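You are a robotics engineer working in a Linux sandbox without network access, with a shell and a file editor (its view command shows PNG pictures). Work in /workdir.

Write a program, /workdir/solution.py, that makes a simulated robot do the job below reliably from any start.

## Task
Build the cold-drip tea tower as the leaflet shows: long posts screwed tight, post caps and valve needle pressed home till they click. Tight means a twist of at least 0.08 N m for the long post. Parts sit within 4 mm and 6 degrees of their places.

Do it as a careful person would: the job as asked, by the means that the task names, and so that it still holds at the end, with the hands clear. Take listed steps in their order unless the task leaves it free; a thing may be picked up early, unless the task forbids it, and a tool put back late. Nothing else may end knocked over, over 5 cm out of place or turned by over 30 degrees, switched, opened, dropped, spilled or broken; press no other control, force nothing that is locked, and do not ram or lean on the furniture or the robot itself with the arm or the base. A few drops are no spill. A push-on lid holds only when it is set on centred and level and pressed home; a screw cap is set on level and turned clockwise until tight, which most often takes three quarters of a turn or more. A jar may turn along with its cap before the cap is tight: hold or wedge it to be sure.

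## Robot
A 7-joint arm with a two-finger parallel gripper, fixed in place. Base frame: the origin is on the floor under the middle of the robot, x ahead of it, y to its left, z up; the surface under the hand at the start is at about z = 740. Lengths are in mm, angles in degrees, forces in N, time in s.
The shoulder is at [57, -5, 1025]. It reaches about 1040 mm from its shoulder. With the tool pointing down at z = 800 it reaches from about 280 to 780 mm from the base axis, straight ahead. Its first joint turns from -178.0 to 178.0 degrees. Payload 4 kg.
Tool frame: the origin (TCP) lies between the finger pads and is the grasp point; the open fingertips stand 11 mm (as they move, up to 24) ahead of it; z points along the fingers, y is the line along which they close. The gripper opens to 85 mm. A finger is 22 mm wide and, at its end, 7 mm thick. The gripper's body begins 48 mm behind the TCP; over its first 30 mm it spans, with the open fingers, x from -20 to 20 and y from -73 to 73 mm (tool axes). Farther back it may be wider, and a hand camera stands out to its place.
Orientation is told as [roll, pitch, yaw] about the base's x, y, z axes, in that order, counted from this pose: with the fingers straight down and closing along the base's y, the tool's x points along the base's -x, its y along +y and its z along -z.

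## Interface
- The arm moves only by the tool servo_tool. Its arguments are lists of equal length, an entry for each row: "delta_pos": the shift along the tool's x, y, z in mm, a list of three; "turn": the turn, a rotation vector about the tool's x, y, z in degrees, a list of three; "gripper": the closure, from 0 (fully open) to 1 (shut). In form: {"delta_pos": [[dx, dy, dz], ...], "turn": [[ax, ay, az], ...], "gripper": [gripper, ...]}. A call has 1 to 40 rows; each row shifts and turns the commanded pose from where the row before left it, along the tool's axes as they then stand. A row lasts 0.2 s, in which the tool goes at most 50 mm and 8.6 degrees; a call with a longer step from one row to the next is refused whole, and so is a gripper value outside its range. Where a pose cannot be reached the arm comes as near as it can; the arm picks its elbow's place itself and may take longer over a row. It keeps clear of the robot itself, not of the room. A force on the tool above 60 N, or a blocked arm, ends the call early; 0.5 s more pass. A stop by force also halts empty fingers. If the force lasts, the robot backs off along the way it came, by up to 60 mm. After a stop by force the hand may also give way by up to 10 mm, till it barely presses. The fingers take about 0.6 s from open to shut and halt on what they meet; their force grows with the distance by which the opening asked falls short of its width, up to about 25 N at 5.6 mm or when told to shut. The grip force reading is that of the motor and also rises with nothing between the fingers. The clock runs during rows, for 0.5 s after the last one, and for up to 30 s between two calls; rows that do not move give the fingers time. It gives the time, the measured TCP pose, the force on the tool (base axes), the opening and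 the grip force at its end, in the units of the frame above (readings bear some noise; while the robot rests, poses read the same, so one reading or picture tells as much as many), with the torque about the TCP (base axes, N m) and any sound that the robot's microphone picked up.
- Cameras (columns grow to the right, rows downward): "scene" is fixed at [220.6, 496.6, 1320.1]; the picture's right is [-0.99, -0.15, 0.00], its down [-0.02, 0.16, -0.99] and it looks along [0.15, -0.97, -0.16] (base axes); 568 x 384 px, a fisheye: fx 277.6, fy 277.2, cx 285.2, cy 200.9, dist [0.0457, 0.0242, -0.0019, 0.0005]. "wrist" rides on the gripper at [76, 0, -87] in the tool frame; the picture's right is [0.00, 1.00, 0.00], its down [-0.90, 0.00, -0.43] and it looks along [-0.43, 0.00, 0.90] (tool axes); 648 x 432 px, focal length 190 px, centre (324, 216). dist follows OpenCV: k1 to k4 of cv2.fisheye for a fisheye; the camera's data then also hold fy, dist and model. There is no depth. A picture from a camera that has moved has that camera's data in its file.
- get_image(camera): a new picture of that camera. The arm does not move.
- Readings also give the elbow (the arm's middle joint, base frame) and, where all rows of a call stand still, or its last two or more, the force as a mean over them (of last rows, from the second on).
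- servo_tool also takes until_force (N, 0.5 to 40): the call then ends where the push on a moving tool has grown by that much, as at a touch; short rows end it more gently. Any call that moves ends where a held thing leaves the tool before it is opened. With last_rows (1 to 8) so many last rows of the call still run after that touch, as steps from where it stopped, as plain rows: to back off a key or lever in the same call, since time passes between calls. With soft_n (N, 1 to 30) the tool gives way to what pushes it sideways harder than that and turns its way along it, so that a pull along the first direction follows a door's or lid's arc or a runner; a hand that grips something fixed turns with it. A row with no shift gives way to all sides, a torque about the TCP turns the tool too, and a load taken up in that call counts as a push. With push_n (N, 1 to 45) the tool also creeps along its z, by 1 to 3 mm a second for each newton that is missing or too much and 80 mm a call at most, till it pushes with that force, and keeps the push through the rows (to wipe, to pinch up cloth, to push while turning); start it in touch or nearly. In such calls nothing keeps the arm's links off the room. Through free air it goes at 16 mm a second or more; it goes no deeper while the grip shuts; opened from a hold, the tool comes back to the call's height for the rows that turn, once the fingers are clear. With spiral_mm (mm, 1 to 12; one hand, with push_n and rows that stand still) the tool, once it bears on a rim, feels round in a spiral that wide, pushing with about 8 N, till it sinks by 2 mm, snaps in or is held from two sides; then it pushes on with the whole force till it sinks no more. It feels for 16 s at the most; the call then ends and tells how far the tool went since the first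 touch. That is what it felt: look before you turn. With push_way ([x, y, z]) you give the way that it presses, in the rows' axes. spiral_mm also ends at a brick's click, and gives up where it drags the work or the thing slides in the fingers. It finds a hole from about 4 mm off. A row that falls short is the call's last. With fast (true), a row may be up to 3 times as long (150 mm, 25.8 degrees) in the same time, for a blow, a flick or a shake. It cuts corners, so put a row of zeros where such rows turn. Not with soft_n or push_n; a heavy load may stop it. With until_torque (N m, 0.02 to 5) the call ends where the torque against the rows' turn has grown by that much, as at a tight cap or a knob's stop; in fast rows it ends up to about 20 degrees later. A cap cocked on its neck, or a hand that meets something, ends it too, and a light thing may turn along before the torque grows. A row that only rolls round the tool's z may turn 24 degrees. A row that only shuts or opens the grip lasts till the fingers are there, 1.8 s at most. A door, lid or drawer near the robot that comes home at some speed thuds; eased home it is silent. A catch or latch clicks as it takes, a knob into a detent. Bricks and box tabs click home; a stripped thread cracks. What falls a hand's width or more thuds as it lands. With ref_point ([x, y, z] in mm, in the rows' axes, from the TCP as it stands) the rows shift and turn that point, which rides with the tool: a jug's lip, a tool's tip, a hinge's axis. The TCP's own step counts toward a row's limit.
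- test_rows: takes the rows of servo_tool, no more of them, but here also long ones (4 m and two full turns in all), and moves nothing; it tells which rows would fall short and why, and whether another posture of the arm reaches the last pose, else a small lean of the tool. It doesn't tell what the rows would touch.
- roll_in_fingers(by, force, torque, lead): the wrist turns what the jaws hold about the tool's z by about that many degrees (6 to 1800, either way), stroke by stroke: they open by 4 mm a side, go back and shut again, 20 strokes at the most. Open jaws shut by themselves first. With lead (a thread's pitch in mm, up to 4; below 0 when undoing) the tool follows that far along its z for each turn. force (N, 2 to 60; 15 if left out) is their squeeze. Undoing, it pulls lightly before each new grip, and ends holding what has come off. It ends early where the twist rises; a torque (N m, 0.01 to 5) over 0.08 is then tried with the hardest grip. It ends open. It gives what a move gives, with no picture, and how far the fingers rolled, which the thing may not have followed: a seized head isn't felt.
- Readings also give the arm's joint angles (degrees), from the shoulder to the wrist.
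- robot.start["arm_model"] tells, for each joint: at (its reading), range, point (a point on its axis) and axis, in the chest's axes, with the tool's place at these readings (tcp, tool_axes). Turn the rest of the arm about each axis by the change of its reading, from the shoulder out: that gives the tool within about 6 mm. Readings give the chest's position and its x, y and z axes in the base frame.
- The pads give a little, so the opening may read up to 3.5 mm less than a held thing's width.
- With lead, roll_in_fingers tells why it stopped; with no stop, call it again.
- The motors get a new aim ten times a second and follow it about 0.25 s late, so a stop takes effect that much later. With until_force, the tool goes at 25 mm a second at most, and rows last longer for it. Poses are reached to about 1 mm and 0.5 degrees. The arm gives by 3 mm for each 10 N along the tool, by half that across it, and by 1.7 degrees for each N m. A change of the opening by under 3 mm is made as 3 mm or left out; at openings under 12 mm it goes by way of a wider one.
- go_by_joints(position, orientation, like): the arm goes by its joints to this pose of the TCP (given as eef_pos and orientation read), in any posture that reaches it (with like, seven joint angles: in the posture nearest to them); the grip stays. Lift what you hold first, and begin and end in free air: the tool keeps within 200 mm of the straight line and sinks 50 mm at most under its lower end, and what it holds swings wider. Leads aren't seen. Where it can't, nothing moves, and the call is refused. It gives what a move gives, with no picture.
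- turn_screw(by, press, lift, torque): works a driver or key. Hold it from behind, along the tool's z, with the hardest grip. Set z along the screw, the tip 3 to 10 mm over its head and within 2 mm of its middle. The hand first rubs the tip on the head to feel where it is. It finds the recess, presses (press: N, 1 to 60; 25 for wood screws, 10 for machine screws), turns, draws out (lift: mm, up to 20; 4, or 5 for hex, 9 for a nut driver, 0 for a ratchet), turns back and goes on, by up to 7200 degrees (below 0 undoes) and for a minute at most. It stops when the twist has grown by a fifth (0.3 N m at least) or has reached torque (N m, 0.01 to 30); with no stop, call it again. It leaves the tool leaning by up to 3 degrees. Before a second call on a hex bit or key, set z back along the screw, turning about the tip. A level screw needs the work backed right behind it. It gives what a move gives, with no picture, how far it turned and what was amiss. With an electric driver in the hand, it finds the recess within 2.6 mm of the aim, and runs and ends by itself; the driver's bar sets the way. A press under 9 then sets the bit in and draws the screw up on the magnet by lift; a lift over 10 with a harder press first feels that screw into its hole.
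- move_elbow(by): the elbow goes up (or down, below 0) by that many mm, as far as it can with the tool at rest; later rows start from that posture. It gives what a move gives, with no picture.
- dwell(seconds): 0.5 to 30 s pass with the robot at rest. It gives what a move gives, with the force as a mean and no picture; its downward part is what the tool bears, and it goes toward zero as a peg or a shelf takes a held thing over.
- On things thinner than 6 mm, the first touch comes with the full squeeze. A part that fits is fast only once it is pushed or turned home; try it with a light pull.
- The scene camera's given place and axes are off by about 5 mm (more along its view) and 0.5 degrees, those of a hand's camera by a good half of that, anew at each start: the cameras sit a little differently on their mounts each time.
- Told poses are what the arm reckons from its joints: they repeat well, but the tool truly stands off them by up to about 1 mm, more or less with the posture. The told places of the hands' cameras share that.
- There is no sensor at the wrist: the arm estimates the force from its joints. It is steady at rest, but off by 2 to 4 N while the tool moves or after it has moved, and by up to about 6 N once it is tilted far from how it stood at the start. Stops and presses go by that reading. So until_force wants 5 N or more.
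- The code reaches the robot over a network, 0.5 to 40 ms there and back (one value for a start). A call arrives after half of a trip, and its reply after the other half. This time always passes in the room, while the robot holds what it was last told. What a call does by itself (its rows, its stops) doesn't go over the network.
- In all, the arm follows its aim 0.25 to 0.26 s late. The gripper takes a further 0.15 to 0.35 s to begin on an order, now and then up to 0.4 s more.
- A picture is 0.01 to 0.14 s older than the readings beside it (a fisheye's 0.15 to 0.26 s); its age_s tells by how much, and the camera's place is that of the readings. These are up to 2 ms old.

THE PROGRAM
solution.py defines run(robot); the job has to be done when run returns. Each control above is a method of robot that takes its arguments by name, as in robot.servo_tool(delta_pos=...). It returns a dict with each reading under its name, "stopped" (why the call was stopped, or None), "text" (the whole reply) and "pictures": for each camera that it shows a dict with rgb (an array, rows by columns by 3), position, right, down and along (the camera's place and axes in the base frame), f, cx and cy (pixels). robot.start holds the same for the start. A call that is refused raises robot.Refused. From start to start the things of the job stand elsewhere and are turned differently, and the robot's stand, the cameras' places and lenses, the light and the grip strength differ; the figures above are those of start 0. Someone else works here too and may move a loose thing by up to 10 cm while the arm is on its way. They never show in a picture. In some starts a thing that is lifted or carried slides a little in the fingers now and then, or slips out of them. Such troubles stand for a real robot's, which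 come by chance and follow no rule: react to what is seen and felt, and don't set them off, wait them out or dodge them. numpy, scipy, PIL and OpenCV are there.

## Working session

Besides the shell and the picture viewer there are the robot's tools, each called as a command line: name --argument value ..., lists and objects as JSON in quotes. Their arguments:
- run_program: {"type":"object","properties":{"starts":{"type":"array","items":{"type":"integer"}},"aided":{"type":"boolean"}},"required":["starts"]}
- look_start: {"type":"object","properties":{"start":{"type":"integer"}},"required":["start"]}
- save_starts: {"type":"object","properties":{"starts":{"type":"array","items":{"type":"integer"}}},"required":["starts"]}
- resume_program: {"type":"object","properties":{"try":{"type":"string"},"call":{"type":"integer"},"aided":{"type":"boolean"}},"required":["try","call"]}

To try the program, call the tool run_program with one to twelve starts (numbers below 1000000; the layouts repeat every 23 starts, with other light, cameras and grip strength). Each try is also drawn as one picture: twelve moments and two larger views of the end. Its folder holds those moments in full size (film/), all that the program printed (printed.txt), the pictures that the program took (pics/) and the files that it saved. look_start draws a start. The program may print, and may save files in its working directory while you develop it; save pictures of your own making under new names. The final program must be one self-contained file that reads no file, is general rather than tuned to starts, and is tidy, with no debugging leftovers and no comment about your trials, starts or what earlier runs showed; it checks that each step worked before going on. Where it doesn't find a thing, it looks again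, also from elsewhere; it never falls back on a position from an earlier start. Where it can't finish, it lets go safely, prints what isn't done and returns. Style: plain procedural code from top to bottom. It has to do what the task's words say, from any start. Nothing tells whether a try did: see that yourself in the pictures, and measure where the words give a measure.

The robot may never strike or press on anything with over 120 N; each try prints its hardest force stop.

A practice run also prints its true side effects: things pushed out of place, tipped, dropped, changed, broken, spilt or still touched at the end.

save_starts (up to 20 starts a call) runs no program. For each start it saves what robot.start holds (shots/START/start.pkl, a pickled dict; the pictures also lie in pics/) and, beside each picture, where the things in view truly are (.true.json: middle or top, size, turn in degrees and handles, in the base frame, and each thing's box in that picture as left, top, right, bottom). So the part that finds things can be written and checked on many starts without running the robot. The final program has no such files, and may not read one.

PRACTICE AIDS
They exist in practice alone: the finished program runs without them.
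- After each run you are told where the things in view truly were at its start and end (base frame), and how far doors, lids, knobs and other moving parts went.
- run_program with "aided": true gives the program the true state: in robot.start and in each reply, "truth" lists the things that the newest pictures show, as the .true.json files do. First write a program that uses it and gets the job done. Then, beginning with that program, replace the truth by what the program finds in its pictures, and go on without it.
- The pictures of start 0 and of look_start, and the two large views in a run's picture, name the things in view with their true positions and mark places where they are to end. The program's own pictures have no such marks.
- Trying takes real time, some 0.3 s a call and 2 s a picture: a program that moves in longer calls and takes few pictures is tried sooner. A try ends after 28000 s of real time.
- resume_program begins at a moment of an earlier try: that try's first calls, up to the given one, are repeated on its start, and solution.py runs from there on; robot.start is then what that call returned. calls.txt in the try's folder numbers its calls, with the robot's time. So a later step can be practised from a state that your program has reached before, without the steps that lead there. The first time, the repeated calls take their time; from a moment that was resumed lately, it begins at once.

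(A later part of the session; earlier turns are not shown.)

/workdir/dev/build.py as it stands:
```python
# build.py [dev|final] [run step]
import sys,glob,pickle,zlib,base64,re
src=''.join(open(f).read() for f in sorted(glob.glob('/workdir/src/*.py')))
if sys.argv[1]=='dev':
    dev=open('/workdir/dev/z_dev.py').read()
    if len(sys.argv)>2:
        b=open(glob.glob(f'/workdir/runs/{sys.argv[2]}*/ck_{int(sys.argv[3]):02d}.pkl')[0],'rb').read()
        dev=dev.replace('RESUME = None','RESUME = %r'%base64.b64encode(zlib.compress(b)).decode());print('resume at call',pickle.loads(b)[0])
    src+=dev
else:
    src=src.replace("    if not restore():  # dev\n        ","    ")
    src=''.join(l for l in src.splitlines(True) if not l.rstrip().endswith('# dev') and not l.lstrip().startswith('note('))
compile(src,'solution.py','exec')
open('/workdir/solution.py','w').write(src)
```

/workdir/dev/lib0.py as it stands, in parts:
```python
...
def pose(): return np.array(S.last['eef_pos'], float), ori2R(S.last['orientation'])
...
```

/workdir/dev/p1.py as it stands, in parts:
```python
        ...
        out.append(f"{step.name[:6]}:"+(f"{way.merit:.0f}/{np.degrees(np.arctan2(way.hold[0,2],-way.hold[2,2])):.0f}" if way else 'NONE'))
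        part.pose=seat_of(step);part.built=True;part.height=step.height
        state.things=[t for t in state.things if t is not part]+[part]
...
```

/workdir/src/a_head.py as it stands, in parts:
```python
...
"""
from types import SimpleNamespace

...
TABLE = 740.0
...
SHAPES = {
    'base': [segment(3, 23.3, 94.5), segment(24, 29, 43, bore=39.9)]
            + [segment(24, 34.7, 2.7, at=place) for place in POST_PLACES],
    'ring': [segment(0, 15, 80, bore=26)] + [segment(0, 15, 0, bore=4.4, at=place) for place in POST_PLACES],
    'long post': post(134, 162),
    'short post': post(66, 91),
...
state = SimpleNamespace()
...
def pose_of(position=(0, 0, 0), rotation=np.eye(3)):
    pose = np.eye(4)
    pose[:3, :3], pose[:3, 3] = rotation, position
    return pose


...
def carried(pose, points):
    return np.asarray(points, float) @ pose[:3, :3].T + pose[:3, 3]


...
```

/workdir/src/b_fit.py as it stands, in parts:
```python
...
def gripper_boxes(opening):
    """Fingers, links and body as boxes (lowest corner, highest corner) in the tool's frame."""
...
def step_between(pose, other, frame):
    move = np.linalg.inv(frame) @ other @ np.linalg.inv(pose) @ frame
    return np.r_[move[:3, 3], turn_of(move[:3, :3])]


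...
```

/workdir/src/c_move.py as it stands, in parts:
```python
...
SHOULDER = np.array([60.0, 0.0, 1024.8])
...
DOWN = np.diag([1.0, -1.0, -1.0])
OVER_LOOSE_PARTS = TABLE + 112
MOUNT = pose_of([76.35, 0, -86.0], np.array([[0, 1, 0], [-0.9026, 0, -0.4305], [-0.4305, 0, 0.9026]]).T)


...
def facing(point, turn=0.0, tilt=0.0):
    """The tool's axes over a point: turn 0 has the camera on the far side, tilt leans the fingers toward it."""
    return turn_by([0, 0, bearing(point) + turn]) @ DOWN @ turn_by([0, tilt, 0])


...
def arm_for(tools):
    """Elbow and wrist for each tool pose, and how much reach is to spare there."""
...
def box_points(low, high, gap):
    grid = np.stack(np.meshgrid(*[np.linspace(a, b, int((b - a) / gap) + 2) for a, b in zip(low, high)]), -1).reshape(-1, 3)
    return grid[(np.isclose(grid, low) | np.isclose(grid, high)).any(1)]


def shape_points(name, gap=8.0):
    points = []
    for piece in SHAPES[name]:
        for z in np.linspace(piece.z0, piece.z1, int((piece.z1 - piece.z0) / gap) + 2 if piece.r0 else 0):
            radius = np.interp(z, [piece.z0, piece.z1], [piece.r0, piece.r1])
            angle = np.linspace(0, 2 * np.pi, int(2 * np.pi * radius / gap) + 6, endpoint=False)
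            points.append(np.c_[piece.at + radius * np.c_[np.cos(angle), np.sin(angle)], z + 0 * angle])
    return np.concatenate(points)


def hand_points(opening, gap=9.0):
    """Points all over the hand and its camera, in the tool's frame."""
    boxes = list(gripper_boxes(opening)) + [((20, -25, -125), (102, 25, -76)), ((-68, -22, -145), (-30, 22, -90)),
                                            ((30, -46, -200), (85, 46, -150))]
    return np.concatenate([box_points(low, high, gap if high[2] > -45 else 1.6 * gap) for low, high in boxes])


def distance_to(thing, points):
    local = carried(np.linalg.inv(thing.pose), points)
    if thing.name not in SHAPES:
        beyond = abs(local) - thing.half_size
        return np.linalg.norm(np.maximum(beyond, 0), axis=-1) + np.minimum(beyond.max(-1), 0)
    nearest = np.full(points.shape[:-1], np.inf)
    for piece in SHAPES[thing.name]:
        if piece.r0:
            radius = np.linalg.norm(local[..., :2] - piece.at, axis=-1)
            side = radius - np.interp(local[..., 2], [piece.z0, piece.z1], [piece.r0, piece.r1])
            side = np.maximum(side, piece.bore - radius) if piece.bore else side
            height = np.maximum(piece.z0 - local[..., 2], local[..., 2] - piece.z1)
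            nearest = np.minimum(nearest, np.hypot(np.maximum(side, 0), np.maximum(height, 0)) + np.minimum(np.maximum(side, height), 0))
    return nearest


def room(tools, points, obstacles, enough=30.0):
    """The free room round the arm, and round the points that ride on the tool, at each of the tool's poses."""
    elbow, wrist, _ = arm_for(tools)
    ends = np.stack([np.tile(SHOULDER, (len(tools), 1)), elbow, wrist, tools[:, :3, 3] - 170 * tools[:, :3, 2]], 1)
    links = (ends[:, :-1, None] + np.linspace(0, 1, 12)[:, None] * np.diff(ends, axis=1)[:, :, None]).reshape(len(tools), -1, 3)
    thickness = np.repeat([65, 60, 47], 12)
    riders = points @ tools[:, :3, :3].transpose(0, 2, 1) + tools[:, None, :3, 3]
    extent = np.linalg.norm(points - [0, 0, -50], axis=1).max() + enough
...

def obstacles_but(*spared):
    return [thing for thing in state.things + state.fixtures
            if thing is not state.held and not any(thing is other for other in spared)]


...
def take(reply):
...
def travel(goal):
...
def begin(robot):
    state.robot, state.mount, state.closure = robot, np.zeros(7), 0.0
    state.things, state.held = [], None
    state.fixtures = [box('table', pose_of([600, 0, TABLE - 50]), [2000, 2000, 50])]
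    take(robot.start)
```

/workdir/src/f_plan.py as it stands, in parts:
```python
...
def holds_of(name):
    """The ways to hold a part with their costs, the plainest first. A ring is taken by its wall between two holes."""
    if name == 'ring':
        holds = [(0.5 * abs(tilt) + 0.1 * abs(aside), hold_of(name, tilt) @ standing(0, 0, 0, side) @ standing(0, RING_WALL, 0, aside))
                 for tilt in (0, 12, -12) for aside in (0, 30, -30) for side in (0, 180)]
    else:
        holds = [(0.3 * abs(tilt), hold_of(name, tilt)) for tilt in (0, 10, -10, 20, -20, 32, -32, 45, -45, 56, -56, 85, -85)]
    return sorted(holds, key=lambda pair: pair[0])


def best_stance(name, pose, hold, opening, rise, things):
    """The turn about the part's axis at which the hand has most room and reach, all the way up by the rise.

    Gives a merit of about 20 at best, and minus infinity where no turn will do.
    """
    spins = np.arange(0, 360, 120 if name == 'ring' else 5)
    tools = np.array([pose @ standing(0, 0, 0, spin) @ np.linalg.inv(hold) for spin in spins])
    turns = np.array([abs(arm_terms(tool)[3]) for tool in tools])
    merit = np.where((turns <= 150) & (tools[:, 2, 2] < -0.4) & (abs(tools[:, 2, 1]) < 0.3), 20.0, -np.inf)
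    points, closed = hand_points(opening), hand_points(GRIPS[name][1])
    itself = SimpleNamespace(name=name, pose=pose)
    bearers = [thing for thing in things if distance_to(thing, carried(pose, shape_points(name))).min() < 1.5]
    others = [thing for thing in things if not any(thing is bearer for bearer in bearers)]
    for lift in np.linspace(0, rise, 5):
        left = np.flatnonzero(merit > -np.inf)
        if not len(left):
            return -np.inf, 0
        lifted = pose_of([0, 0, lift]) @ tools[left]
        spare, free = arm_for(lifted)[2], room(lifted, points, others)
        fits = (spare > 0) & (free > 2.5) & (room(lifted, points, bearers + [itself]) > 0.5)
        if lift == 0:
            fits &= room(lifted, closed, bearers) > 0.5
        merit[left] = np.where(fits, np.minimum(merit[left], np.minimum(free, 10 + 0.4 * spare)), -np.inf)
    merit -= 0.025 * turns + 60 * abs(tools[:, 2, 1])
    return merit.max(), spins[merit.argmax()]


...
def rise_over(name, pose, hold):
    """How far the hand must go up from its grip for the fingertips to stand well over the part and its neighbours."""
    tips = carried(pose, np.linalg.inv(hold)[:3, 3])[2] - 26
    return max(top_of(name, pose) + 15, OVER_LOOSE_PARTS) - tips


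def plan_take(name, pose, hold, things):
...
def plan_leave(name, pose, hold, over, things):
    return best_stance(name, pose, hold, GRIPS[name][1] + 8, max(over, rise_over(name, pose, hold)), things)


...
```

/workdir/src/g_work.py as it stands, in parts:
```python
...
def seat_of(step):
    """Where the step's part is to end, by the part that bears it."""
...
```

```bash
cd /workdir && python - <<'E'
p='src/c_move.py';s=open(p).read()
a=s.index('def shape_points');b=s.index('def obstacles_but')
s=s[:a]+'''@cache
def shape_points(name, gap=8.0):
    points = []
    for piece in SHAPES[name]:
        for z in np.linspace(piece.z0, piece.z1, int((piece.z1 - piece.z0) / gap) + 2 if piece.r0 else 0):
            radius = np.interp(z, [piece.z0, piece.z1], [piece.r0, piece.r1])
            angle = np.linspace(0, 2 * np.pi, int(2 * np.pi * radius / gap) + 6, endpoint=False)
            points.append(np.c_[piece.at + radius * np.c_[np.cos(angle), np.sin(angle)], z + 0 * angle])
    return np.concatenate(points)


@cache
def hand_points(opening, gap=9.0):
    """Points all over the hand and its camera, in the tool's frame."""
    boxes = list(gripper_boxes(opening)) + [((20, -25, -125), (102, 25, -76)), ((-68, -22, -145), (-30, 22, -90)),
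                                            ((30, -46, -200), (85, 46, -150))]
    return np.concatenate([box_points(low, high, gap if high[2] > -45 else 1.6 * gap) for low, high in boxes])


def distance_to(thing, points):
    local = (points - thing.pose[:3, 3]) @ thing.pose[:3, :3]
    if thing.name not in SHAPES:
        beyond = abs(local) - thing.half_size
        return np.linalg.norm(np.maximum(beyond, 0), axis=-1) + np.minimum(beyond.max(-1), 0)
    x, y, z = np.moveaxis(local, -1, 0)
    nearest = np.full(z.shape, np.inf)
    for piece in SHAPES[thing.name]:
        if piece.r0:
            radius = np.hypot(x - piece.at[0], y - piece.at[1])
            side = radius - np.interp(z, [piece.z0, piece.z1], [piece.r0, piece.r1])
            side = np.maximum(side, piece.bore - radius) if piece.bore else side
            height = np.maximum(piece.z0 - z, z - piece.z1)
            nearest = np.minimum(nearest, np.hypot(np.maximum(side, 0), np.maximum(height, 0)) + np.minimum(np.maximum(side, height), 0))
    return nearest


def bounds_of(thing):
    points = carried(thing.pose, shape_points(thing.name) if thing.name in SHAPES else CORNERS * thing.half_size)
    return points.min(0), points.max(0)


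def room(tools, points, obstacles, enough=30.0):
    """The free room round the arm, and round the points that ride on the tool, at each of the tool's poses."""
    elbow, wrist, _ = arm_for(tools)
    ends = np.stack([np.tile(SHOULDER, (len(tools), 1)), elbow, wrist, tools[:, :3, 3] - 170 * tools[:, :3, 2]], 1)
    along = np.linspace(0, 1, 12)[:, None]
    clouds = [((1 - along) * ends[:, k, None] + along * ends[:, k + 1, None], thickness) for k, thickness in enumerate((65, 60, 47))]
    clouds.append((points @ tools[:, :3, :3].transpose(0, 2, 1) + tools[:, None, :3, 3], 0))
    bounds = np.array([bounds_of(thing) for thing in obstacles]).reshape(-1, 2, 3)
    free = np.full(len(tools), enough)
    for cloud, thickness in clouds:
        axes = np.ascontiguousarray(cloud.reshape(-1, 3).T)
        lows, highs = bounds[:, 0] - enough - thickness, bounds[:, 1] + enough + thickness
        for k in np.flatnonzero(((lows < axes.max(1)) & (highs > axes.min(1))).all(1)):
            near = np.flatnonzero(((axes > lows[k, :, None]) & (axes < highs[k, :, None])).all(0))
            np.minimum.at(free, near // cloud.shape[1], distance_to(obstacles[k], axes[:, near].T) - thickness)
    return free


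'''+s[b:]
s=s.replace("OVER_LOOSE_PARTS = TABLE + 112\n","OVER_LOOSE_PARTS = TABLE + 112\nCORNERS = np.array([(x, y, z) for x in (-1, 1) for y in (-1, 1) for z in (-1, 1)])\n")
open(p,'w').write(s)
p='src/a_head.py';s=open(p).read()
s=s.replace("from types import","from functools import cache\nfrom types import")
open(p,'w').write(s)
p='src/f_plan.py';s=open(p).read()
s=s.replace("room(lifted, points, others)","room(lifted, points, others, 20.0)").replace("bearers + [itself])","bearers + [itself], 1.0)").replace("room(lifted, closed, bearers)","room(lifted, closed, bearers, 1.0)")
open(p,'w').write(s)
E
cat > /tmp/pp.py <<'E'
s=open('/workdir/dev/p1.py').read()
s=s.replace('''        part.pose=seat_of''','''        if way and way.merit<11: out[-1]+='(%.0f,%.0f)'%(plan_take(part.name,part.pose,way.hold,obstacles_but(part)).merit,plan_leave(part.name,seat_of(step),way.hold,step.over,obstacles_but(part))[0])
        part.pose=seat_of''')
open('/workdir/dev/p1.py','w').write(s)
E
python /tmp/pp.py; timeout 500 python dev/p1.py | grep -v '^   ' | grep -v '\[ '
```

```text
014_start23 4s long p:19/0 long p:19/0 long p:20/0 carafe:0/-10(16,3) funnel:6/10(20,9) ring:19/0 leaf g:14/10 filter:20/0 spread:20/0 short :19/0 short :15/0 short :20/0 ring:19/0 cap:10/0(20,10) cap:10/0(20,10) cap:10/0(20,10) water :12/20 needle:20/0 ice gr:8/0(11,8) lid:20/0
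014_start24 4s long p:14/10 long p:19/0 long p:20/0 carafe:4/0(14,4) funnel:6/10(18,9) ring:19/0 leaf g:16/10 filter:20/0 spread:20/0 short :15/0 short :19/0 short :20/0 ring:19/0 cap:10/0(20,10) cap:10/0(19,10) cap:10/0(20,10) water :NONE needle:15/0 ice gr:2/20(20,8) lid:20/0
014_start26 3s long p:20/0 long p:20/0 long p:20/0 carafe:4/0(20,4) funnel:6/10(18,9) ring:19/0 leaf g:20/0 filter:19/0 spread:20/0 short :19/0 short :19/0 short :17/0 ring:19/0 cap:10/0(19,10) cap:10/0(20,10) cap:10/0(20,10) water :10/32(20,20) needle:17/10 ice gr:2/20(20,8) lid:20/0
014_start27 4s long p:19/0 long p:19/0 long p:17/10 carafe:5/0(20,5) funnel:-4/20(20,2) ring:19/0 leaf g:3/-20(9,20) filter:19/0 spread:20/0 short :16/0 short :20/0 short :20/0 ring:19/0 cap:10/0(11,10) cap:10/0(11,10) cap:10/0(20,10) water :19/0 needle:20/0 ice gr:8/0(20,8) lid:20/0
014_start28 4s long p:19/0 long p:13/0 long p:20/0 carafe:NONE funnel:6/10(20,9) ring:18/0 leaf g:19/0 filter:19/0 spread:20/0 short :19/0 short :16/0 short :20/0 ring:19/0 cap:10/0(20,10) cap:10/0(19,10) cap:7/10(12,10) water :6/45(20,19) needle:17/10 ice gr:8/0(20,8) lid:20/0
014_start31 4s long p:14/10 long p:19/0 long p:20/0 carafe:4/0(19,4) funnel:6/10(9,9) ring:19/0 leaf g:-14/-56(3,15) filter:20/0 spread:15/10 short :19/0 short :19/0 short :16/0 ring:19/0 cap:10/0(14,10) cap:10/0(20,10) cap:4/-10(7,10) water :19/0 needle:20/0 ice gr:8/0(20,8) lid:20/0
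014_start32 4s long p:19/0 long p:17/10 long p:14/20 carafe:4/0(20,4) funnel:6/10(19,9) ring:19/0 leaf g:NONE filter:11/-10(14,20) spread:19/0 short :19/0 short :17/0 short :17/10 ring:19/0 cap:10/0(12,10) cap:10/0(19,10) cap:7/-10(20,10) water :17/10 needle:20/0 ice gr:8/0(20,8) lid:15/-10
014_start33 4s long p:14/10 long p:20/0 long p:10/10(13,20) carafe:NONE funnel:6/10(20,9) ring:19/0 leaf g:20/0 filter:20/0 spread:20/0 short :16/10 short :16/0 short :18/0 ring:17/0 cap:10/0(20,10) cap:10/0(19,10) cap:7/10(17,10) water :10/32(20,20) needle:17/10 ice gr:5/10(20,8) lid:20/0
014_start34 3s long p:19/0 long p:16/10 long p:17/10 carafe:4/0(20,4) funnel:6/10(17,9) ring:19/0 leaf g:20/0 filter:20/0 spread:20/0 short :16/0 short :19/0 short :20/0 ring:19/0 cap:10/0(20,10) cap:10/0(19,10) cap:7/-10(19,10) water :20/0 needle:20/0 ice gr:8/0(20,8) lid:14/-10
014_start39 4s long p:16/10 long p:13/10 long p:14/20 carafe:0/-10(17,3) funnel:6/10(20,9) ring:19/0 leaf g:8/-20(14,20) filter:20/0 spread:18/0 short :16/0 short :16/0 short :17/10 ring:19/0 cap:10/0(20,10) cap:10/0(19,10) cap:10/0(20,10) water :17/10 needle:18/0 ice gr:8/0(20,8) lid:20/0
014_start41 3s long p:19/0 long p:14/10 long p:13/0 carafe:4/0(20,4) funnel:6/10(19,9) ring:19/0 leaf g:NONE filter:20/0 spread:20/0 short :19/0 short :16/0 short :18/0 ring:19/0 cap:10/0(20,10) cap:10/0(17,10) cap:0/32(14,10) water :19/0 needle:20/0 ice gr:8/0(15,8) lid:20/0
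```

```bash
cd /workdir && python - <<'E'
p='src/f_plan.py';s=open(p).read()
s=s.replace("def best_stance(name, pose, hold, opening, rise, things):","def best_stance(name, pose, hold, opening, rise, things, ample=20.0):")
s=s.replace("    Gives a merit of about 20 at best, and minus infinity where no turn will do.","    Gives a merit, which is about 20 with ample room and minus infinity where no turn will do, and the turn.")
s=s.replace("room(lifted, points, others, 20.0)","room(lifted, points, others, ample)")
s=s.replace("np.minimum(free, 10 + 0.4 * spare)","np.minimum(20 * free / ample, 11 + 0.4 * spare)")
s=s.replace("max(over, rise_over(name, pose, hold)), things)","max(over, rise_over(name, pose, hold)), things, 8.0)")
s=s.replace("(0.3 * abs(tilt), hold_of","(0.45 * abs(tilt), hold_of")
open(p,'w').write(s)
E
timeout 500 python dev/p1.py 23 24 27| grep -v '^   ' | grep -v '\[ '; python dev/build.py dev
```

```text
014_start23 1s long p:19/0 long p:19/0 long p:20/0 carafe:4/10(14,9) funnel:13/0 ring:19/0 leaf g:14/10 filter:20/0 spread:20/0 short :19/0 short :15/0 short :20/0 ring:19/0 cap:20/0 cap:20/0 cap:20/0 water :10/20(19,20) needle:20/0 ice gr:12/-10 lid:20/0
014_start24 1s long p:12/10 long p:19/0 long p:20/0 carafe:11/0 funnel:13/0 ring:19/0 leaf g:15/10 filter:20/0 spread:20/0 short :15/0 short :19/0 short :20/0 ring:19/0 cap:20/0 cap:19/0 cap:20/0 water :NONE needle:16/0 ice gr:10/20(20,19) lid:20/0
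014_start27 2s long p:19/0 long p:19/0 long p:15/10 carafe:12/0 funnel:-3/20(20,6) ring:19/0 leaf g:-0/-20(9,20) filter:19/0 spread:20/0 short :16/0 short :20/0 short :20/0 ring:19/0 cap:12/0 cap:20/0 cap:12/0 water :20/0 needle:20/0 ice gr:20/0 lid:20/0
```

run_program --starts '[23]' --aided true

```text
start 23: the program ran to its end; ended at 1036 s after 590 calls; force stops 0; side effects: dt shelf1 is still touched; picture: runs/015_start23/film.png
truly, at the start (base frame, mm): tower base middle [523.0, -44.0, 757.0], turned -90.0 degrees; short post middle [465.0, 362.0, 791.0], turned 74.0 degrees; short post middle [513.0, 348.0, 791.0], turned 74.0 degrees; short post middle [561.0, 334.0, 791.0], turned 74.0 degrees; shelf ring middle [401.0, 168.0, 747.0], turned 111.0 degrees; shelf ring middle [627.0, 207.0, 747.0], turned 174.0 degrees; glass carafe middle [765.0, -150.0, 779.0], turned -96.0 degrees; carafe funnel middle [670.0, 52.0, 748.0], turned 20.0 degrees; short leaf glass middle [588.0, -519.0, 776.0], turned -136.0 degrees; tall water glass middle [801.0, -289.0, 787.0], turned 45.0 degrees; stemmed leaf filter middle [442.0, -524.0, 777.0], turned 58.0 degrees; drip spreader middle [464.0, -360.0, 748.0], turned 108.0 degrees; ice grid middle [532.0, -191.0, 773.0], turned 80.0 degrees; wooden lid middle [430.0, -258.0, 748.0], turned -175.0 degrees; long post middle [478.0, 408.0, 827.0], turned 74.0 degrees; post cap middle [672.0, -132.0, 750.0], turned 172.0 degrees
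truly, at the end (base frame, mm): tower base middle [524.0, -45.0, 757.0], turned -90.0 degrees; short post middle [490.0, -102.0, 959.0], turned 67.0 degrees; short post middle [590.0, -45.0, 959.0], turned 34.0 degrees; short post middle [491.0, 12.0, 959.0], turned 72.0 degrees; shelf ring middle [524.0, -45.0, 906.0], turned 150.0 degrees; shelf ring middle [523.0, -45.0, 1028.0], turned -162.0 degrees; glass carafe middle [525.0, -46.0, 803.0], turned 49.0 degrees; short leaf glass middle [525.0, -45.0, 894.0], turned -95.0 degrees; tall water glass middle [801.0, -289.0, 787.0], turned 45.0 degrees; drip spreader middle [525.0, -46.0, 932.0], turned 161.0 degrees; ice grid middle [532.0, -191.0, 773.0], turned 80.0 degrees; wooden lid middle [430.0, -258.0, 748.0], turned -175.0 degrees; long post middle [491.0, 12.0, 845.0], turned 70.0 degrees; post cap middle [672.0, -132.0, 750.0], turned 172.0 degrees; long post middle [490.0, -102.0, 845.0], turned 55.0 degrees; post cap middle [373.0, -403.0, 750.0], turned -114.0 degrees
6]     short 25.5 [0.36 0.1 ] [0.9, -1.1, -1.6] [0.05, 0.21, 0.32]
[549]   held [-0.03  0.   -0.02  0.01 -0.13  0.04] 0.79 free [-0.66 -0.01 -0.04 -0.02 -0.14  0.74] 0.8
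[549]   tower [ 0.   -0.07 -0.03 -0.01 -0.02  0.04] 0.91
[550]     at 34 [ 0.37  0.73  0.06  0.06  0.23 -0.07]
[551]     at 30 [-0.19 -0.35 -0.08 -0.17 -0.37 -0.09]
[552]     at 27 [-0.19 -0.4  -0.15  0.25  0.11 -0.06]
[553]     short 25.54 [0.22 0.69] [0.3, -1.2, 1.2] [0.08, 0.32, 0.2]
[556]   held [-0.08  0.   -0.    0.   -0.05  0.1 ] 0.79 free [-0.36  0.   -0.01 -0.01 -0.06  0.4 ] 0.8
[556]   tower [ 0.14 -0.03  0.12  0.01  0.03  0.  ] 0.9
[557]     at 34 [-0.59  0.9  -0.23 -0.03  0.    0.33]
[558]     at 30 [ 0.84 -0.03  0.74  0.38 -0.11 -0.16]
[559]     at 27 [ 0.08  0.35 -0.33 -0.23  0.35 -0.17]
[560]     short 25.16 [-0.81  0.39] [0.5, 1.0, 0.8] [-0.12, 0.26, 0.19]
[563]   held [ 0.1   0.03  0.02  0.02  0.02 -0.12] 0.8 free [ 0.44  0.02  0.02  0.03  0.05 -0.51] 0.8
[563]   tower [-0.1   0.16 -0.1  -0.01  0.   -0.  ] 0.95
[564]     at 34 [ 0.05  1.14 -0.45 -0.07  0.3  -0.14]
[565]     at 30 [ 0.18 -0.54  0.16 -0.02  0.22 -0.14]
[566]     at 27 [-0.18  0.09 -0.6  -0.16 -0.33  0.34]
[567]     short 25.26 [ 0.67 -0.45] [1.6, -0.6, 0.7] [0.12, 0.52, 0.21]
[570]   held [ 0.01 -0.03 -0.01  0.01 -0.16 -0.03] 0.79 free [-1.06 -0.03 -0.07 -0.04 -0.2   1.18] 0.79
[570]   tower [ 0.08 -0.33 -0.01  0.04  0.02  0.01] 0.93
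[571]     at 34 [ 0.22  0.49 -0.11  0.12 -0.21 -0.03]
[572]     at 30 [ 0.43  0.32 -0.13 -0.04  0.27 -0.03]
[573]     at 27 [ 0.23 -0.88  0.38 -0.04  0.27 -0.03]
[574]     short 25.2 [0.16 0.11] [0.1, -2.9, 0.9] [0.68, 0.2, 0.36]
[577]   held [-0.06  0.01 -0.01  0.03 -0.14  0.07] 0.78 free [-0.2   0.01 -0.02  0.02 -0.17  0.24] 0.78
[577]   tower [ 0.19 -0.3   0.13  0.01  0.    0.  ] 0.89
[578]     at 34 [ 0.11  0.34  0.08  0.07  0.15 -0.1 ]
[579]     at 30 [ 0.47  0.33 -0.1  -0.11  0.05 -0.01]
[580]     at 27 [-0.65  0.48  0.4  -0.11  0.05 -0.11]
[581]     short 24.98 [-0.53 -0.68] [1.3, -0.5, -0.8] [0.01, 0.3, 0.25]
[584]   held [ 0.   -0.   -0.01 -0.   -0.02 -0.01] 0.78 free [ 0.11 -0.    0.    0.01 -0.03 -0.13] 0.79
[584]   tower [-0.29  0.25 -0.13 -0.01  0.02 -0.  ] 0.92
[585]     at 34 [-0.08  0.75  0.11  0.09  0.31  0.01]
[586]     at 30 [ 0.14 -0.4   0.15 -0.06 -0.24 -0.01]
[587]     at 27 [-0.01  0.55  0.23 -0.17  0.16 -0.  ]
[588]     short 25.42 [-0.08 -0.44] [0.3, -1.6, 1.6] [0.23, 0.17, 0.28]
trouble: the ring does not go into its seat
END done 12 cpu 33 time 1036.3
```

```bash
cd /workdir; head -c 15000 runs/015_start23/printed.txt | cut -c1-190
```

```text
[38] mount [ 4.58 -0.94  6.   -0.03 -0.16 -0.24 -1.08]
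[38] mount [ 1.11 -2.77  3.7  -0.16 -0.22 -0.25 -0.52] 0.24 area (np.float64(274.0), np.float64(982.0), np.float64(-634.0), 700) base [524.2  -44.11 740.    -0.     0.    30.2 ]
[38] STEP 0 long post
[38]   way [476.79 404.62 746.    -0.    -0.  ] merit 18.67 open 34 tilt 0.0 terms [ 44.15 580.89 870.   -39.15  -0.    -0.  ]
[41]   hover [ 1.23  3.66 -0.  ] 0.85
[44]   close [ 0.   -0.01 -0.  ] 0.74 off [-0.01  0.11 -1.13  0.16 -0.17  0.04]
[46]   width 15.7
[46]   in hand [ 0.01  0.    0.2  -0.   -0.1   0.  ]
[50]   held [-0.09  0.04  0.09 -0.07 -0.02 -0.  ] 0.72 free [-0.52  0.19 22.23 -0.08 -3.53 -0.  ] 0.61
[50]   tower [ 0.05  0.21 -0.01  0.11 -0.    0.01] 0.84
[51]     at 20 [-0.62  0.52  0.12  0.23  0.12 -0.01]
[52]     at 16 [-0.02  0.82  0.32  0.23  0.12 -0.01]
[53]     at 13 [ 0.7  -0.46 -0.38 -0.27  0.02 -0.01]
[56]     short 2.81 [-0.72  0.46] [-0.3, -1.3, 0.5] [0.35, 0.12, 0.21]
[57]   roll [490.8, 14.2, 887.9] None ['chest position: [0.2, -0.1, 1024.7]', 'chest axes: [[1.0, 0.0, 0.0], [0.0, 1.0, 0.0], [0.0, 0.0, 1.0]]', 'fingers rolled: 930.0', 'strokes: 6']
[58]     STOP the twist at the wrist rose to the torque asked for
[58]   roll [490.6, 14.0, 887.6] the twist at the wrist rose to the torque asked for ['chest axes: [[1.0, 0.0, 0.0], [0.0, 1.0, 0.0], [0.0, 0.0, 1.0]]', 'fingers rolled: 144.0', 'strokes: 3'
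[61]   tower [ 0.08 -0.09  0.67  0.    0.04 -0.  ] 0.87
[61]   seated [ 0.6   0.96 -1.66  0.14 -0.2   0.  ] 0.93 tight [-0.15  0.09] 0.91 off seat [-0.23  0.18]
[61] STEP 1 long post
[61]   way [524.88 390.84 746.    -0.     0.  ] merit 18.81 open 34 tilt 0.0 terms [ 40.05 607.35 870.   -35.05  -0.    -0.  ]
[64]   hover [ 1.01  3.71 -0.  ] 0.81
[67]   close [-0.15 -0.24 -0.  ] 0.8 off [-0.04 -0.3  -0.07 -0.   -0.05 -0.04]
[68]   width 15.7
[68]   in hand [-0.4  0.   0.3 -0.   0.   0. ]
[72]   held [ 0.01  0.01  0.1   0.06  0.04 -0.  ] 0.66 free [-0.05 -0.05 16.82  0.27 -3.14  0.  ] 0.54
[72]   tower [-0.01 -0.19 -0.42 -0.1  -0.15 -0.34] 0.87
[73]     at 20 [ 0.24 -0.19  0.24 -0.24  0.02 -0.27]
[74]     at 16 [ 0.02  0.11  0.14  0.27 -0.01  0.23]
[75]     at 13 [ 0.31  0.52  0.04 -0.14 -0.01 -0.17]
[78]     short 2.54 [-0.32  0.19] [0.5, -0.7, 0.6] [0.32, 0.44, 0.05]
[79]   roll [490.9, -101.2, 887.4] None ['chest position: [0.2, -0.1, 1024.7]', 'chest axes: [[1.0, 0.0, 0.0], [0.0, 1.0, 0.0], [0.0, 0.0, 1.0]]', 'fingers rolled: 930.0', 'strokes: 6']
[80]     STOP the twist at the wrist rose to the torque asked for
[80]   roll [490.9, -101.4, 887.2] the twist at the wrist rose to the torque asked for ['chest axes: [[1.0, 0.0, 0.0], [0.0, 1.0, 0.0], [0.0, 0.0, 1.0]]', 'fingers rolled: 144.0', 'strokes: 
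[83]   tower [-0.13 -0.43  0.33 -0.06  0.04  0.31] 0.82
[83]   seated [ 1.74  1.14 -1.39  0.98 -1.05  0.  ] 0.78 tight [-0.13 -0.5 ] 0.65 off seat [-0.32  0.11]
[83] STEP 2 long post
[83]   way [573.07 377.45 746.    -0.     0.  ] merit 19.97 open 34 tilt 0.0 terms [ 36.34 636.95 870.    -1.34  -0.    -0.  ]
[86]   hover [ 1.44  3.21 -0.  ] 0.81
[89]   close [ 0.11  0.11 -0.  ] 0.81 off [ 0.2  -1.16 -1.45  0.13 -0.04  0.16]
[91]   width 15.7
[91]   in hand [-0.8  0.   0.5 -0.   0.  -0. ]
[95]   held [-0.09  0.08 -0.09  0.25  0.1  -0.  ] 0.82 free [ 1.71 -0.03 11.68  0.21 -2.92  0.  ] 0.64
[95]   tower [ 0.01 -0.2  -0.38  0.   -0.04 -0.01] 0.76
[96]     at 20 [ 0.55  0.77 -0.23 -0.07 -0.19 -0.17]
[97]     at 16 [-0.43  0.17  0.58 -0.02  0.31 -0.17]
[98]     at 13 [-0.13  0.05  0.67 -0.07 -0.29  0.33]
[100]     short 2.78 [-0.46  0.76] [-2.3, -1.6, 0.3] [0.44, -0.19, 0.21]
[101]   roll [589.9, -44.0, 888.8] None ['chest position: [0.2, -0.1, 1024.7]', 'chest axes: [[1.0, 0.0, 0.0], [0.0, 1.0, 0.0], [0.0, 0.0, 1.0]]', 'fingers rolled: 920.0', 'strokes: 6']
[102]     STOP the twist at the wrist rose to the torque asked for
[102]   roll [590.5, -43.8, 888.6] the twist at the wrist rose to the torque asked for ['chest axes: [[1.0, 0.0, 0.0], [0.0, 1.0, 0.0], [0.0, 0.0, 1.0]]', 'fingers rolled: 144.0', 'strokes: 
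[105]   tower [ 0.61 -0.19 -0.36 -0.05 -0.08 -0.21] 0.91
[105]   seated [ 1.49  1.05 -1.39  0.43 -0.6  -0.  ] 0.74 tight [ 0.33 -0.13] 0.74 off seat [-0.28  0.3 ]
[105] STEP 3 carafe
[105]   way [ 764.71 -153.62  740.     -0.      0.  ] merit 4.04 open 66 tilt 10.0 terms [ -12.37  720.3   822.25 -137.63    6.74   -7.39]
[108]   hover [1.1  4.47 0.  ] 0.75
[111]   close [ 0.   -0.08  0.  ] 0.45 off [ 0.03 -0.01 -0.09 -0.12 -0.26 -0.25]
[112]   width 47.7
[112]   in hand [ 0.3  -0.   -0.12 -0.   -0.3  -0.  ]
[117]   held [-0.05  0.24 -0.13  0.01 -0.35  0.  ] 0.4 free [-0.12  0.26 -0.07  0.01 -0.44  0.  ] 0.4
[117]   tower [-0.21 -0.04 -0.4   0.07 -0.12 -0.04] 0.91
[118]     at 14 [-0.2   1.76  0.5   0.21  0.03 -0.05]
[119]     at 10 [-0.66 -1.1  -0.3  -0.38  0.08  0.45]
[120]     at 7 [ 0.5   0.66  0.19  0.21  0.03 -0.05]
[122]     short 0.59 [ 0.46 -0.05] [1.0, -1.0, 1.6] [0.24, 0.27, 0.1]
[126]   tower [-0.05  0.    0.23  0.04  0.04  0.1 ] 0.88
[126]   seated [ 0.42 -0.7   0.51 -0.23  0.04 -0.  ] 0.51 tight [ 0.04 -0.63] 0.53 off seat [ 0.55 -0.68]
[126] STEP 4 funnel
[126]   way [669.52  48.73 740.     0.    -0.  ] merit 15.74 open 72 tilt 0.0 terms [  4.57 611.46 763.53   0.43   0.     0.  ]
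[129]   hover [ 0.65  4.03 -0.  ] 0.61
[132]   close [ 0.67 -0.3  -0.  ] 0.91 off [ 0.73  0.08  1.02  0.02 -0.11 -0.11]
[134]   width 52.0
[134]   in hand [-0.03  0.    0.07 -0.   -0.   -0.  ]
[138]   held [-0.5   0.11  0.01 -0.07 -0.24 -0.  ] 0.89 free [-0.95  0.11  0.53 -0.09 -0.89 -0.  ] 0.9
[138]   tower [ 0.2   0.04  0.17 -0.03 -0.02 -0.13] 0.72
[139]     at 16 [-0.48  1.62 -0.02  0.33  0.44 -0.19]
[140]     at 12 [ 0.12 -0.44 -0.63 -0.27 -0.06 -0.19]
[141]     at 9 [ 0.12 -0.03  0.66  0.23 -0.06  0.31]
[143]     short 0.26 [-0.08  0.15] [0.9, -2.2, 1.0] [0.21, 0.18, 0.15]
[147]   tower [-0.08  0.1   0.48  0.02  0.    0.07] 0.76
[147]   seated [ 0.05 -0.51 -0.59  0.2  -0.15 -0.  ] 0.86 tight [ 0.32 -0.51] 0.85 off seat [ 0.32 -0.46]
[147] STEP 5 ring
[147]   way [400.36 163.95 740.    -0.     0.  ] merit 18.99 open 72 tilt 0.0 terms [ 18.69 351.17 763.03 -27.22  -0.    -0.  ]
[150]   hover [1.53 4.22 0.  ] 0.92
[153]   close [-0.56 -0.34 -0.  ] 0.82 off [-0.51  0.98  1.16 -0.   -0.01  0.35]
[155]   width 53.1
[155]   in hand [ 0.13  0.    0.17 -0.    0.1  -0.  ]
[159]   held [ 0.35  1.37  0.11  0.08 -0.31 -0.28] 0.92 free [ 0.41  1.38  0.12  0.09 -0.33 -0.34] 0.92
[159]   tower [ 0.26 -0.52  0.05  0.03 -0.03 -0.58] 0.68
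[160]     at 37 [-0.32  1.38  0.29  0.24  0.14  0.21]
[161]     at 33 [ 0.34  0.44 -0.1   0.12 -0.04 -0.29]
[162]     at 30 [-0.04 -0.96  0.43 -0.11 -0.05  0.21]
[165]     short 0.31 [0.06 1.14] [0.3, 2.4, -1.4] [0.34, 0.01, 0.4]
[169]   tower [-0.27  0.49 -0.1  -0.02  0.07  0.55] 0.78
[169]   seated [-0.11 -1.02 -0.06  0.    0.12 -0.08] 0.92 tight [-0.09 -1.02] 0.92 off seat [ 0.24 -0.35]
[169] STEP 6 leaf glass
[169]   way [ 588.08 -524.1   740.     -0.     -0.  ] merit 13.2 open 77.4 tilt 10.0 terms [-44.78 743.11 816.45  -0.22  -0.04 -10.  ]
[172]   hover [ 0.72  4.76 -0.  ] 0.73
[175]   close [-0.02 -0.22 -0.  ] 0.62 off [ 1.01  0.02 -0.35 -0.05 -0.4   0.03]
[177]   width 58.9
[177]   in hand [-0.28 -0.    1.1   0.    0.4  -0.  ]
[181]   held [-0.45  0.15 -0.37  0.16 -0.16  0.  ] 0.58 free [-0.47  0.15 -0.36  0.24 -0.23  0.  ] 0.59
[181]   tower [ 0.44 -0.07  0.32  0.02 -0.02  0.04] 0.84
[183]   held [ 0.03  0.   -0.03  0.15  0.01  0.  ] 0.56 free [ 0.04 -0.01 -0.03  0.24 -0.    0.  ] 0.56
[183]   tower [-0.28  0.09  0.07  0.03 -0.02  0.03] 0.85
[184]     at 53.5 [-0.38  1.57 -0.22  0.22  0.13 -0.05]
[185]     at 49.5 [ 0.47 -1.23  0.08 -0.3  -0.12 -0.03]
[186]     at 46.5 [-0.05  0.69 -0.02  0.24  0.33 -0.05]
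[189]     short -1.53 [0.65 0.12] [0.8, -1.5, 4.3] [0.2, 0.45, 0.39]
[193]   tower [-0.16 -0.25 -0.23  0.   -0.    0.06] 0.78
[193]   seated [-0.47 -0.58 -1.8  -0.12 -0.02  0.  ] 0.69 tight [ 0.22 -0.36] 0.58 off seat [1.03 0.  ]
[193] STEP 7 filter
[193]   way [ 442.49 -529.32  740.     -0.      0.  ] merit 19.52 open 26 tilt 0.0 terms [-54.15 653.05 824.    19.15  -0.    -0.  ]
[196]   hover [0.53 4.57 0.  ] 0.91
[199]   close [-0.13  0.16  0.  ] 0.92 off [-0.73 -0.9  -0.62 -0.04 -0.16  0.41]
[201]   width 8.0
[201]   in hand [ 0.6  0.  -0.6  0.  -0.1 -0. ]
[205]   held [-0.06  0.09 -0.39  0.04 -0.14  0.  ] 0.79 free [ 6.37  0.03  0.83  0.02 -6.3   0.  ] 0.85
[205]   tower [-0.06  0.24  0.01  0.04 -0.01  0.01] 0.78
[206]     at 64.5 [ 0.1   0.35  0.06 -0.27 -0.13  0.34]
[207]     at 60.5 [ 0.06 -0.13 -0.64  0.23 -0.18 -0.15]
[208]     at 57.5 [ 0.46  0.27  0.16  0.23 -0.18 -0.15]
[211]     short -2.74 [0.82 0.68] [0.7, -0.4, 1.2] [0.09, 0.34, 0.22]
[215]   tower [ 0.01 -0.24 -0.06  0.06  0.04 -0.  ] 0.73
[215]   seated [ 0.35 -0.94 -0.3   0.03  0.12  0.  ] 0.89 tight [ 0.28 -0.89] 0.88 off seat [1.08 0.03]
[215] STEP 8 spreader
[215]   way [ 464.69 -364.04  740.     -0.     -0.  ] merit 19.95 open 75 tilt 0.0 terms [-41.97 544.33 768.18   1.97   0.     0.  ]
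[218]   hover [ 0.88  4.73 -0.  ] 0.77
[221]   close [-0.85  1.03  0.  ] 0.06 off [-1.53 -0.9  -1.11 -0.09 -0.02  0.12]
[223]   width 0.0
trouble: the fingers missed the spreader
[225]   way [ 464.72 -358.29  740.     -0.      0.  ] merit 19.96 open 75 tilt 0.0 terms [-41.52 540.53 768.18   1.52   0.    -0.  ]
[228]   faint spreader 0.0
[228] gone ['spreader'] 0.0
[234] found again [('spreader', array([ 382.04, -352.71,  740.  ,   -0.  ,    0.  ]), np.float64(0.79))]
trouble: something was moved
[234]   way [ 382.04 -352.71  740.     -0.      0.  ] merit 19.69 open 75 tilt 0.0 terms [-47.6  477.62 768.18 -12.4    0.    -0.  ]
[237]   faint cap 0.29
[237]   hover [ 0.06  0.02 -0.  ] 0.64
[240]   close [-0.03 -0.64 -0.  ] 0.67 off [ 1.26  0.56 -0.89  0.1  -0.01  0.15]
[242]   width 55.2
[242]   in hand [ 0.21  0.    0.51 -0.    0.3  -0.  ]
[246]   held [-0.88  0.08 -0.08 -0.02  0.11  0.  ] 0.75 free [-1.19  0.13  0.36 -0.05 -0.24 -0.  ] 0.75
[246]   tower [ 0.15 -0.13 -0.08  0.04 -0.03  0.07] 0.76
[247]     at 16 [-0.53  0.28 -0.3   0.08 -0.02 -0.02]
[248]     at 12 [ 0.77 -0.02  0.6   0.08 -0.02 -0.02]
[249]     at 9 [-0.13  0.08  0.    0.08 -0.02 -0.02]
[251]     short -0.8 [ 0.21 -0.02] [-1.8, 0.4, 3.3] [0.04, -0.01, 0.53]
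[255]   tower [ 0.08  0.12 -0.    0.05  0.04 -0.01] 0.8
[255]   seated [-0.81 -0.45 -2.03 -0.14 -0.21 -0.  ] 0.83 tight [ 0.11 -0.67] 0.6 off seat [ 0.24 -0.81]
[255] STEP 9 short post
[255]   way [560.12 331.12 746.    -0.     0.  ] merit 19.29 open 34 tilt 0.0 terms [ 33.51 599.8  806.5  -28.51  -0.    -0.  ]
[258]   hover [-6.06  3.32  0.  ] 0.53
[261]   close [2.15 0.23 0.  ] 0.39 off [ 2.39 -1.49 -0.5   0.08  0.    0.12]
[263]   width 15.7
[263]   in hand [-0.7  0.   0.7  0.   0.1  0. ]
[267]   held [ 0.44  0.19 -0.01 -0.03  0.1  -0.  ] 0.48 free [-0.76  0.37  8.68  0.16  3.17 -0.  ] 0.5
[267]   tower [ 0.24  0.17  0.01 -0.05 -0.04  0.03] 0.76
[268]     at 22 [-0.36  0.36 -0.31  0.07  0.1  -0.03]
[269]     at 18 [-0.36  0.36 -0.01  0.07  0.1  -0.03]
[270]     at 15 [-0.37  0.46 -0.31  0.07  0.2  -0.03]
[271]     short 12.59 [ 0.57 -0.37] [-1.4, -1.4, -0.6] [0.24, -0.15, 0.09]
[274]   held [ 0.42  0.02  0.07  0.01  0.08 -0.  ] 0.47 free [-1.29  0.28  8.64  0.25  2.06 -0.  ] 0.53
[274]   tower [-0.43 -0.25 -0.05 -0.04 -0.01 -0.04] 0.75
[275]     at 22 [ 0.11  1.48 -0.1   0.07  0.02  0.01]
[276]     at 18 [-0.09 -0.82 -0.4   0.07  0.02  0.01]
[277]     at 15 [-0.4   0.38  0.4   0.07  0.12  0.01]
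[279]     short 11.9 [0.2  0.28] [1.1, -1.5, 1.0] [0.17, 0.28, 0.21]
[282]   held [ 0.31  0.02  0.19  0.11 -0.01 -0.  ] 0.45 free [-1.44  0.15  8.53  0.28  0.84 -0.  ] 0.56
[282]   tower [ 0.12  0.15  0.03  0.01 -0.01  0.24] 0.78
[283]     at 22 [-0.38  0.58 -0.41 -0.31  0.03 -0.23]
[284]     at 18 [ 0.42 -0.08 -0.01  0.19  0.03 -0.23]
[285]     at 15 [-0.38  0.82  0.09  0.19  0.03  0.27]
[286]     short 11.99 [ 0.32 -0.31] [1.0, -2.7, 3.0] [0.36, 0.34, 0.33]
[289]   held [ 0.18  0.05  0.05  0.1   0.11 -0.  ] 0.44 free [-1.17  0.18  7.26  0.28  0.68 -0.  ] 0.61
[289]   tower [ 0.02  0.02  0.11 -0.03 -0.01 -0.05] 0.77
[290]     at 22 [-0.45  0.82 -0.33 -0.03 -0.25 -0.18]
[291]     at 18 [ 0.43 -0.18  0.28  0.07  0.35  0.32]
[292]     at 15 [ 0.34 -0.07 -0.03  0.07 -0.25 -0.18]
[295]     short -3.21 [-1.57 -0.09] [-1.8, 2.3, -1.0] [0.06, 0.27, 0.31]
[299]   tower [-0.08 -0.12 -0.16  0.04  0.   -0.02] 0.79
[299]   seated [ 1.32 -0.16 -2.59 -0.06  0.04 -0.  ] 0.83 tight [ 0.12 -0.16] 0.66 off seat [-2.29 -0.15]
[299] STEP 10 short post
[299]   way [463.95 358.61 746.    -0.    -0.  ] merit 15.56 open 34 tilt 0.0 terms [ 41.6  540.16 806.5  -51.6   -0.    -0.  ]
[302]   hover [-5.3   5.09  0.  ] 0.57
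[305]   close [ 1.64 -1.04 -0.  ] 0.48 off [ 2.52  0.1   0.12 -0.01 -0.14 -0.05]
[307]   width 16.0
[307]   in hand [-0.04  0.    0.4  -0.    0.2  -0.  ]
[311]   held [ 0.16  0.19 -0.11 -0.01  0.07  0.  ] 0.42 free [-2.31  0.47 10.19  0.24  3.62 -0.  ] 0.56
[311]   tower [ 0.08  0.39  0.1  -0.19 -0.01 -0.13] 0.74
[313]   held [-0.03  0.01 -0.04  0.11  0.02 -0.  ] 0.62 free [-1.19  0.07  1.62  0.13  0.58 -0.  ] 0.6
[313]   tower [ 0.08 -0.08 -0.04 -0.08  0.04 -0.1 ] 0.74
[314]     at 22 [-0.1   0.52 -0.02  0.24 -0.1  -0.15]
[315]     at 18 [ 0.46 -0.39 -0.41 -0.    0.17  0.07]
[316]     at 15 [-0.43  0.91  0.59 -0.    0.17  0.07]
[319]     short 2.76 [ 0.47 -0.19] [-1.4, -2.0, 0.3] [0.41, -0.08, 0.25]
[322]   held [-0.02 -0.02 -0.06  0.04  0.05 -0.  ] 0.58 free [-0.31  0.    0.32  0.06  0.25 -0.  ] 0.6
[322]   tower [ 0.11 -0.09  0.11 -0.04 -0.02  0.  ] 0.71
[323]     at 22 [-0.6   0.1   0.12  0.02  0.11 -0.43]
[324]     at 18 [ 0.59 -0.05 -0.08  0.02  0.11  0.07]
[325]     at 15 [-0.21  0.05  0.42  0.02  0.11  0.07]
[328]     short 2.53 [-0.53  0.29] [-0.4, 0.0, 1.6] [0.04, 0.16, 0.3]
[331]   held [ 0.01  0.02 -0.04  0.04  0.06 -0.  ] 0.58 free [-1.11  0.02  2.34  0.    2.38 -0.  ] 0.55
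[331]   tower [-0.25  0.32  0.02 -0.   -0.    0.05] 0.72
[332]     at 22 [-0.73  0.5   0.55  0.1   0.24 -0.49]
[333]     at 18 [ 0.98  0.12 -0.49  0.07 -0.27  0.  ]
[334]     at 15 [-0.68 -0.77  0.46 -0.41  0.27  0.05]
[337]     short 2.65 [-0.05  0.16] [1.3, -1.3, 0.4] [0.32, 0.31, 0.19]
[340]   held [ 0.02 -0.01  0.02  0.01 -0.02 -0.  ] 0.62 free [-0.49 -0.    0.73  0.    0.19 -0.  ] 0.62
[340]   tower [-0.01 -0.09  0.05  0.01 -0.03 -0.  ] 0.73
[341]     at 22 [-0.3   0.2  -0.39  0.11  0.26  0.01]
[342]     at 18 [ 0.63  0.06  0.37  0.08 -0.25  0.01]
[343]     at 15 [-0.26  0.38 -0.01 -0.23  0.14  0.03]
[346]     short 2.49 [0.18 0.11] [0.6, -0.3, 1.0] [0.08, 0.12, 0.05]
[349]   held [-0.04 -0.02 -0.09  0.01  0.   -0.  ] 0.65 free [ 0.15 -0.02 -0.26  0.01 -0.16 -0.  ] 0.65
[349]   tower [-0.    0.02 -0.08  0.01  0.03  0.01] 0.75
[350]     at 22 [-0.55  0.08 -0.34 -0.12  0.11  0.
```

View /workdir/runs/015_start23/film.png

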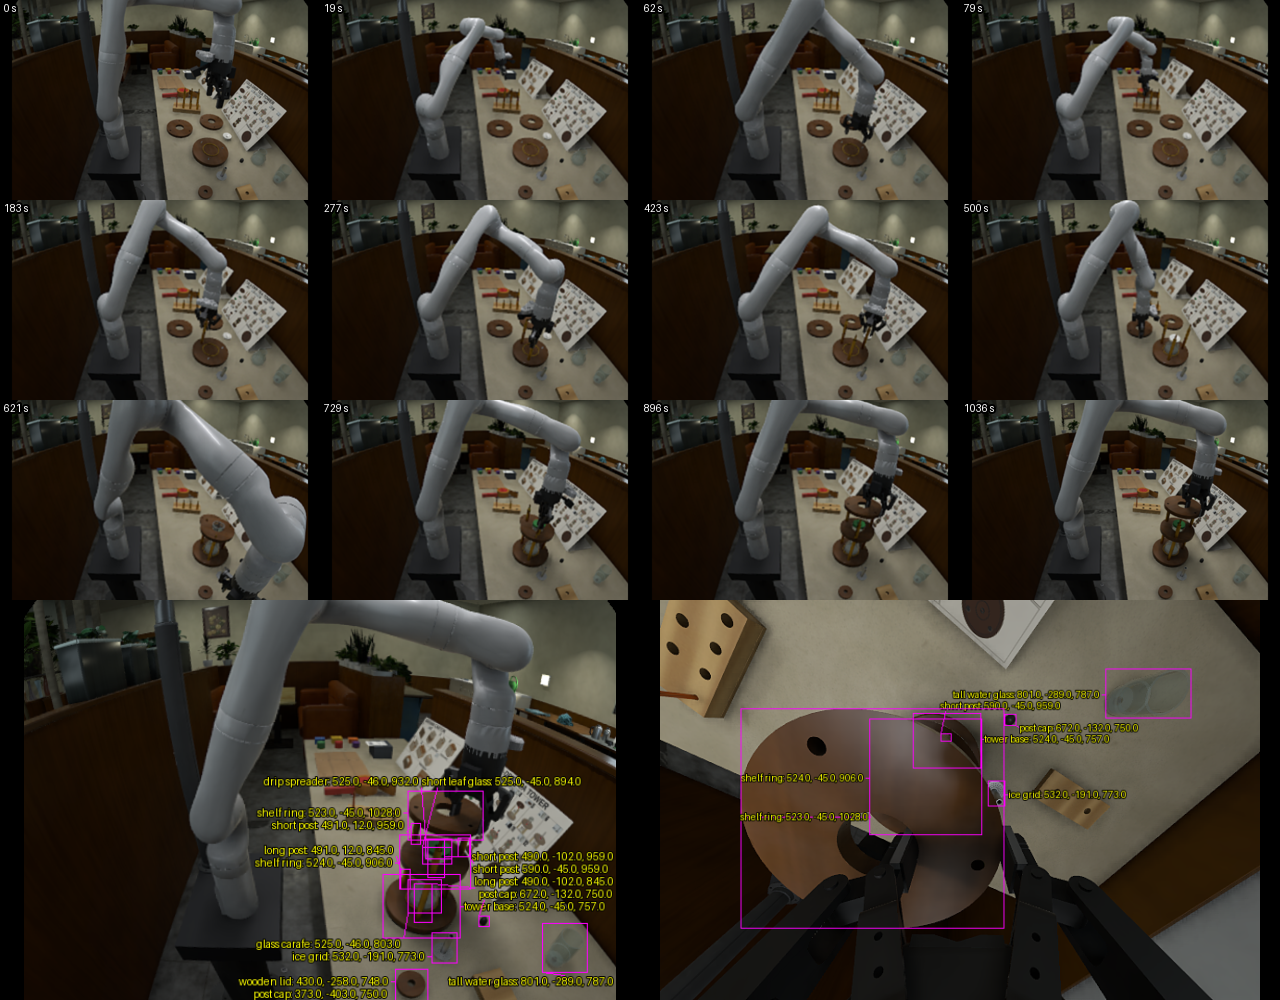

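```bash
cd /workdir && grep -n -A8 'STEP 12' runs/015_start23/printed.txt | cut -c1-200; cat > dev/t3.py <<'E'

def run(robot):
    begin(robot)
    p=np.array([450,100,900.]);travel(pose_of(p,facing(p,20,0)))
    def seq(name,d,t,n):
        T0=state.tool.copy();out=[]
        for k in range(n):
            take(robot.servo_tool(delta_pos=[d],turn=[t],gripper=[0]))
            out.append(step_between(T0,state.tool,T0))
        out=np.array(out);print(name)
        for j in range(6): print('  ','xyzabc'[j],' '.join('%5.1f'%v for v in out[:,j]))
    seq('x .2',[.2,0,0],[0,0,0],14)
    seq('x -.2',[-.2,0,0],[0,0,0],14)
    seq('y .3',[0,.3,0],[0,0,0],14)
    seq('z .3',[0,0,.3],[0,0,0],12)
    seq('a .1',[0,0,0],[.1,0,0],14)
    seq('a -.1',[0,0,0],[-.1,0,0],14)
    seq('mix',[.13,.27,3.3],[0,.07,0],14)
    print(state.reply['text'])
E
cat src/a_head.py src/b_fit.py src/c_move.py <(echo 'heard=lambda r:0') dev/t3.py > solution.py
```

```text
255:[408] STEP 12 ring
256-[408]   way [626.45 203.67 740.    -0.    -0.  ] merit 18.99 open 72 tilt 0.0 terms [ 14.87 592.5  763.03  -8.    -0.    -0.  ]
257-[411]   hover [1.21 3.94 0.  ] 0.81
258-[414]   close [-0.21 -0.46  0.  ] 0.76 off [-0.58 -0.27 -0.34 -0.01 -0.24  0.11]
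259-[415]   width 56.0
260-[415]   in hand [-0.84  0.   -0.43 -0.    0.3   0.  ]
261-[419]   held [ 0.19  0.29 -0.2   0.02 -0.23  0.46] 0.76 free [ 0.53  0.28 -0.19  0.02 -0.28  0.1 ] 0.77
262-[419]   tower [-0.39  0.37 -0.26 -0.05 -0.02 -0.06] 0.89
263-[420]     at 34 [0.01 0.8  0.12 0.43 0.29 0.06]
```

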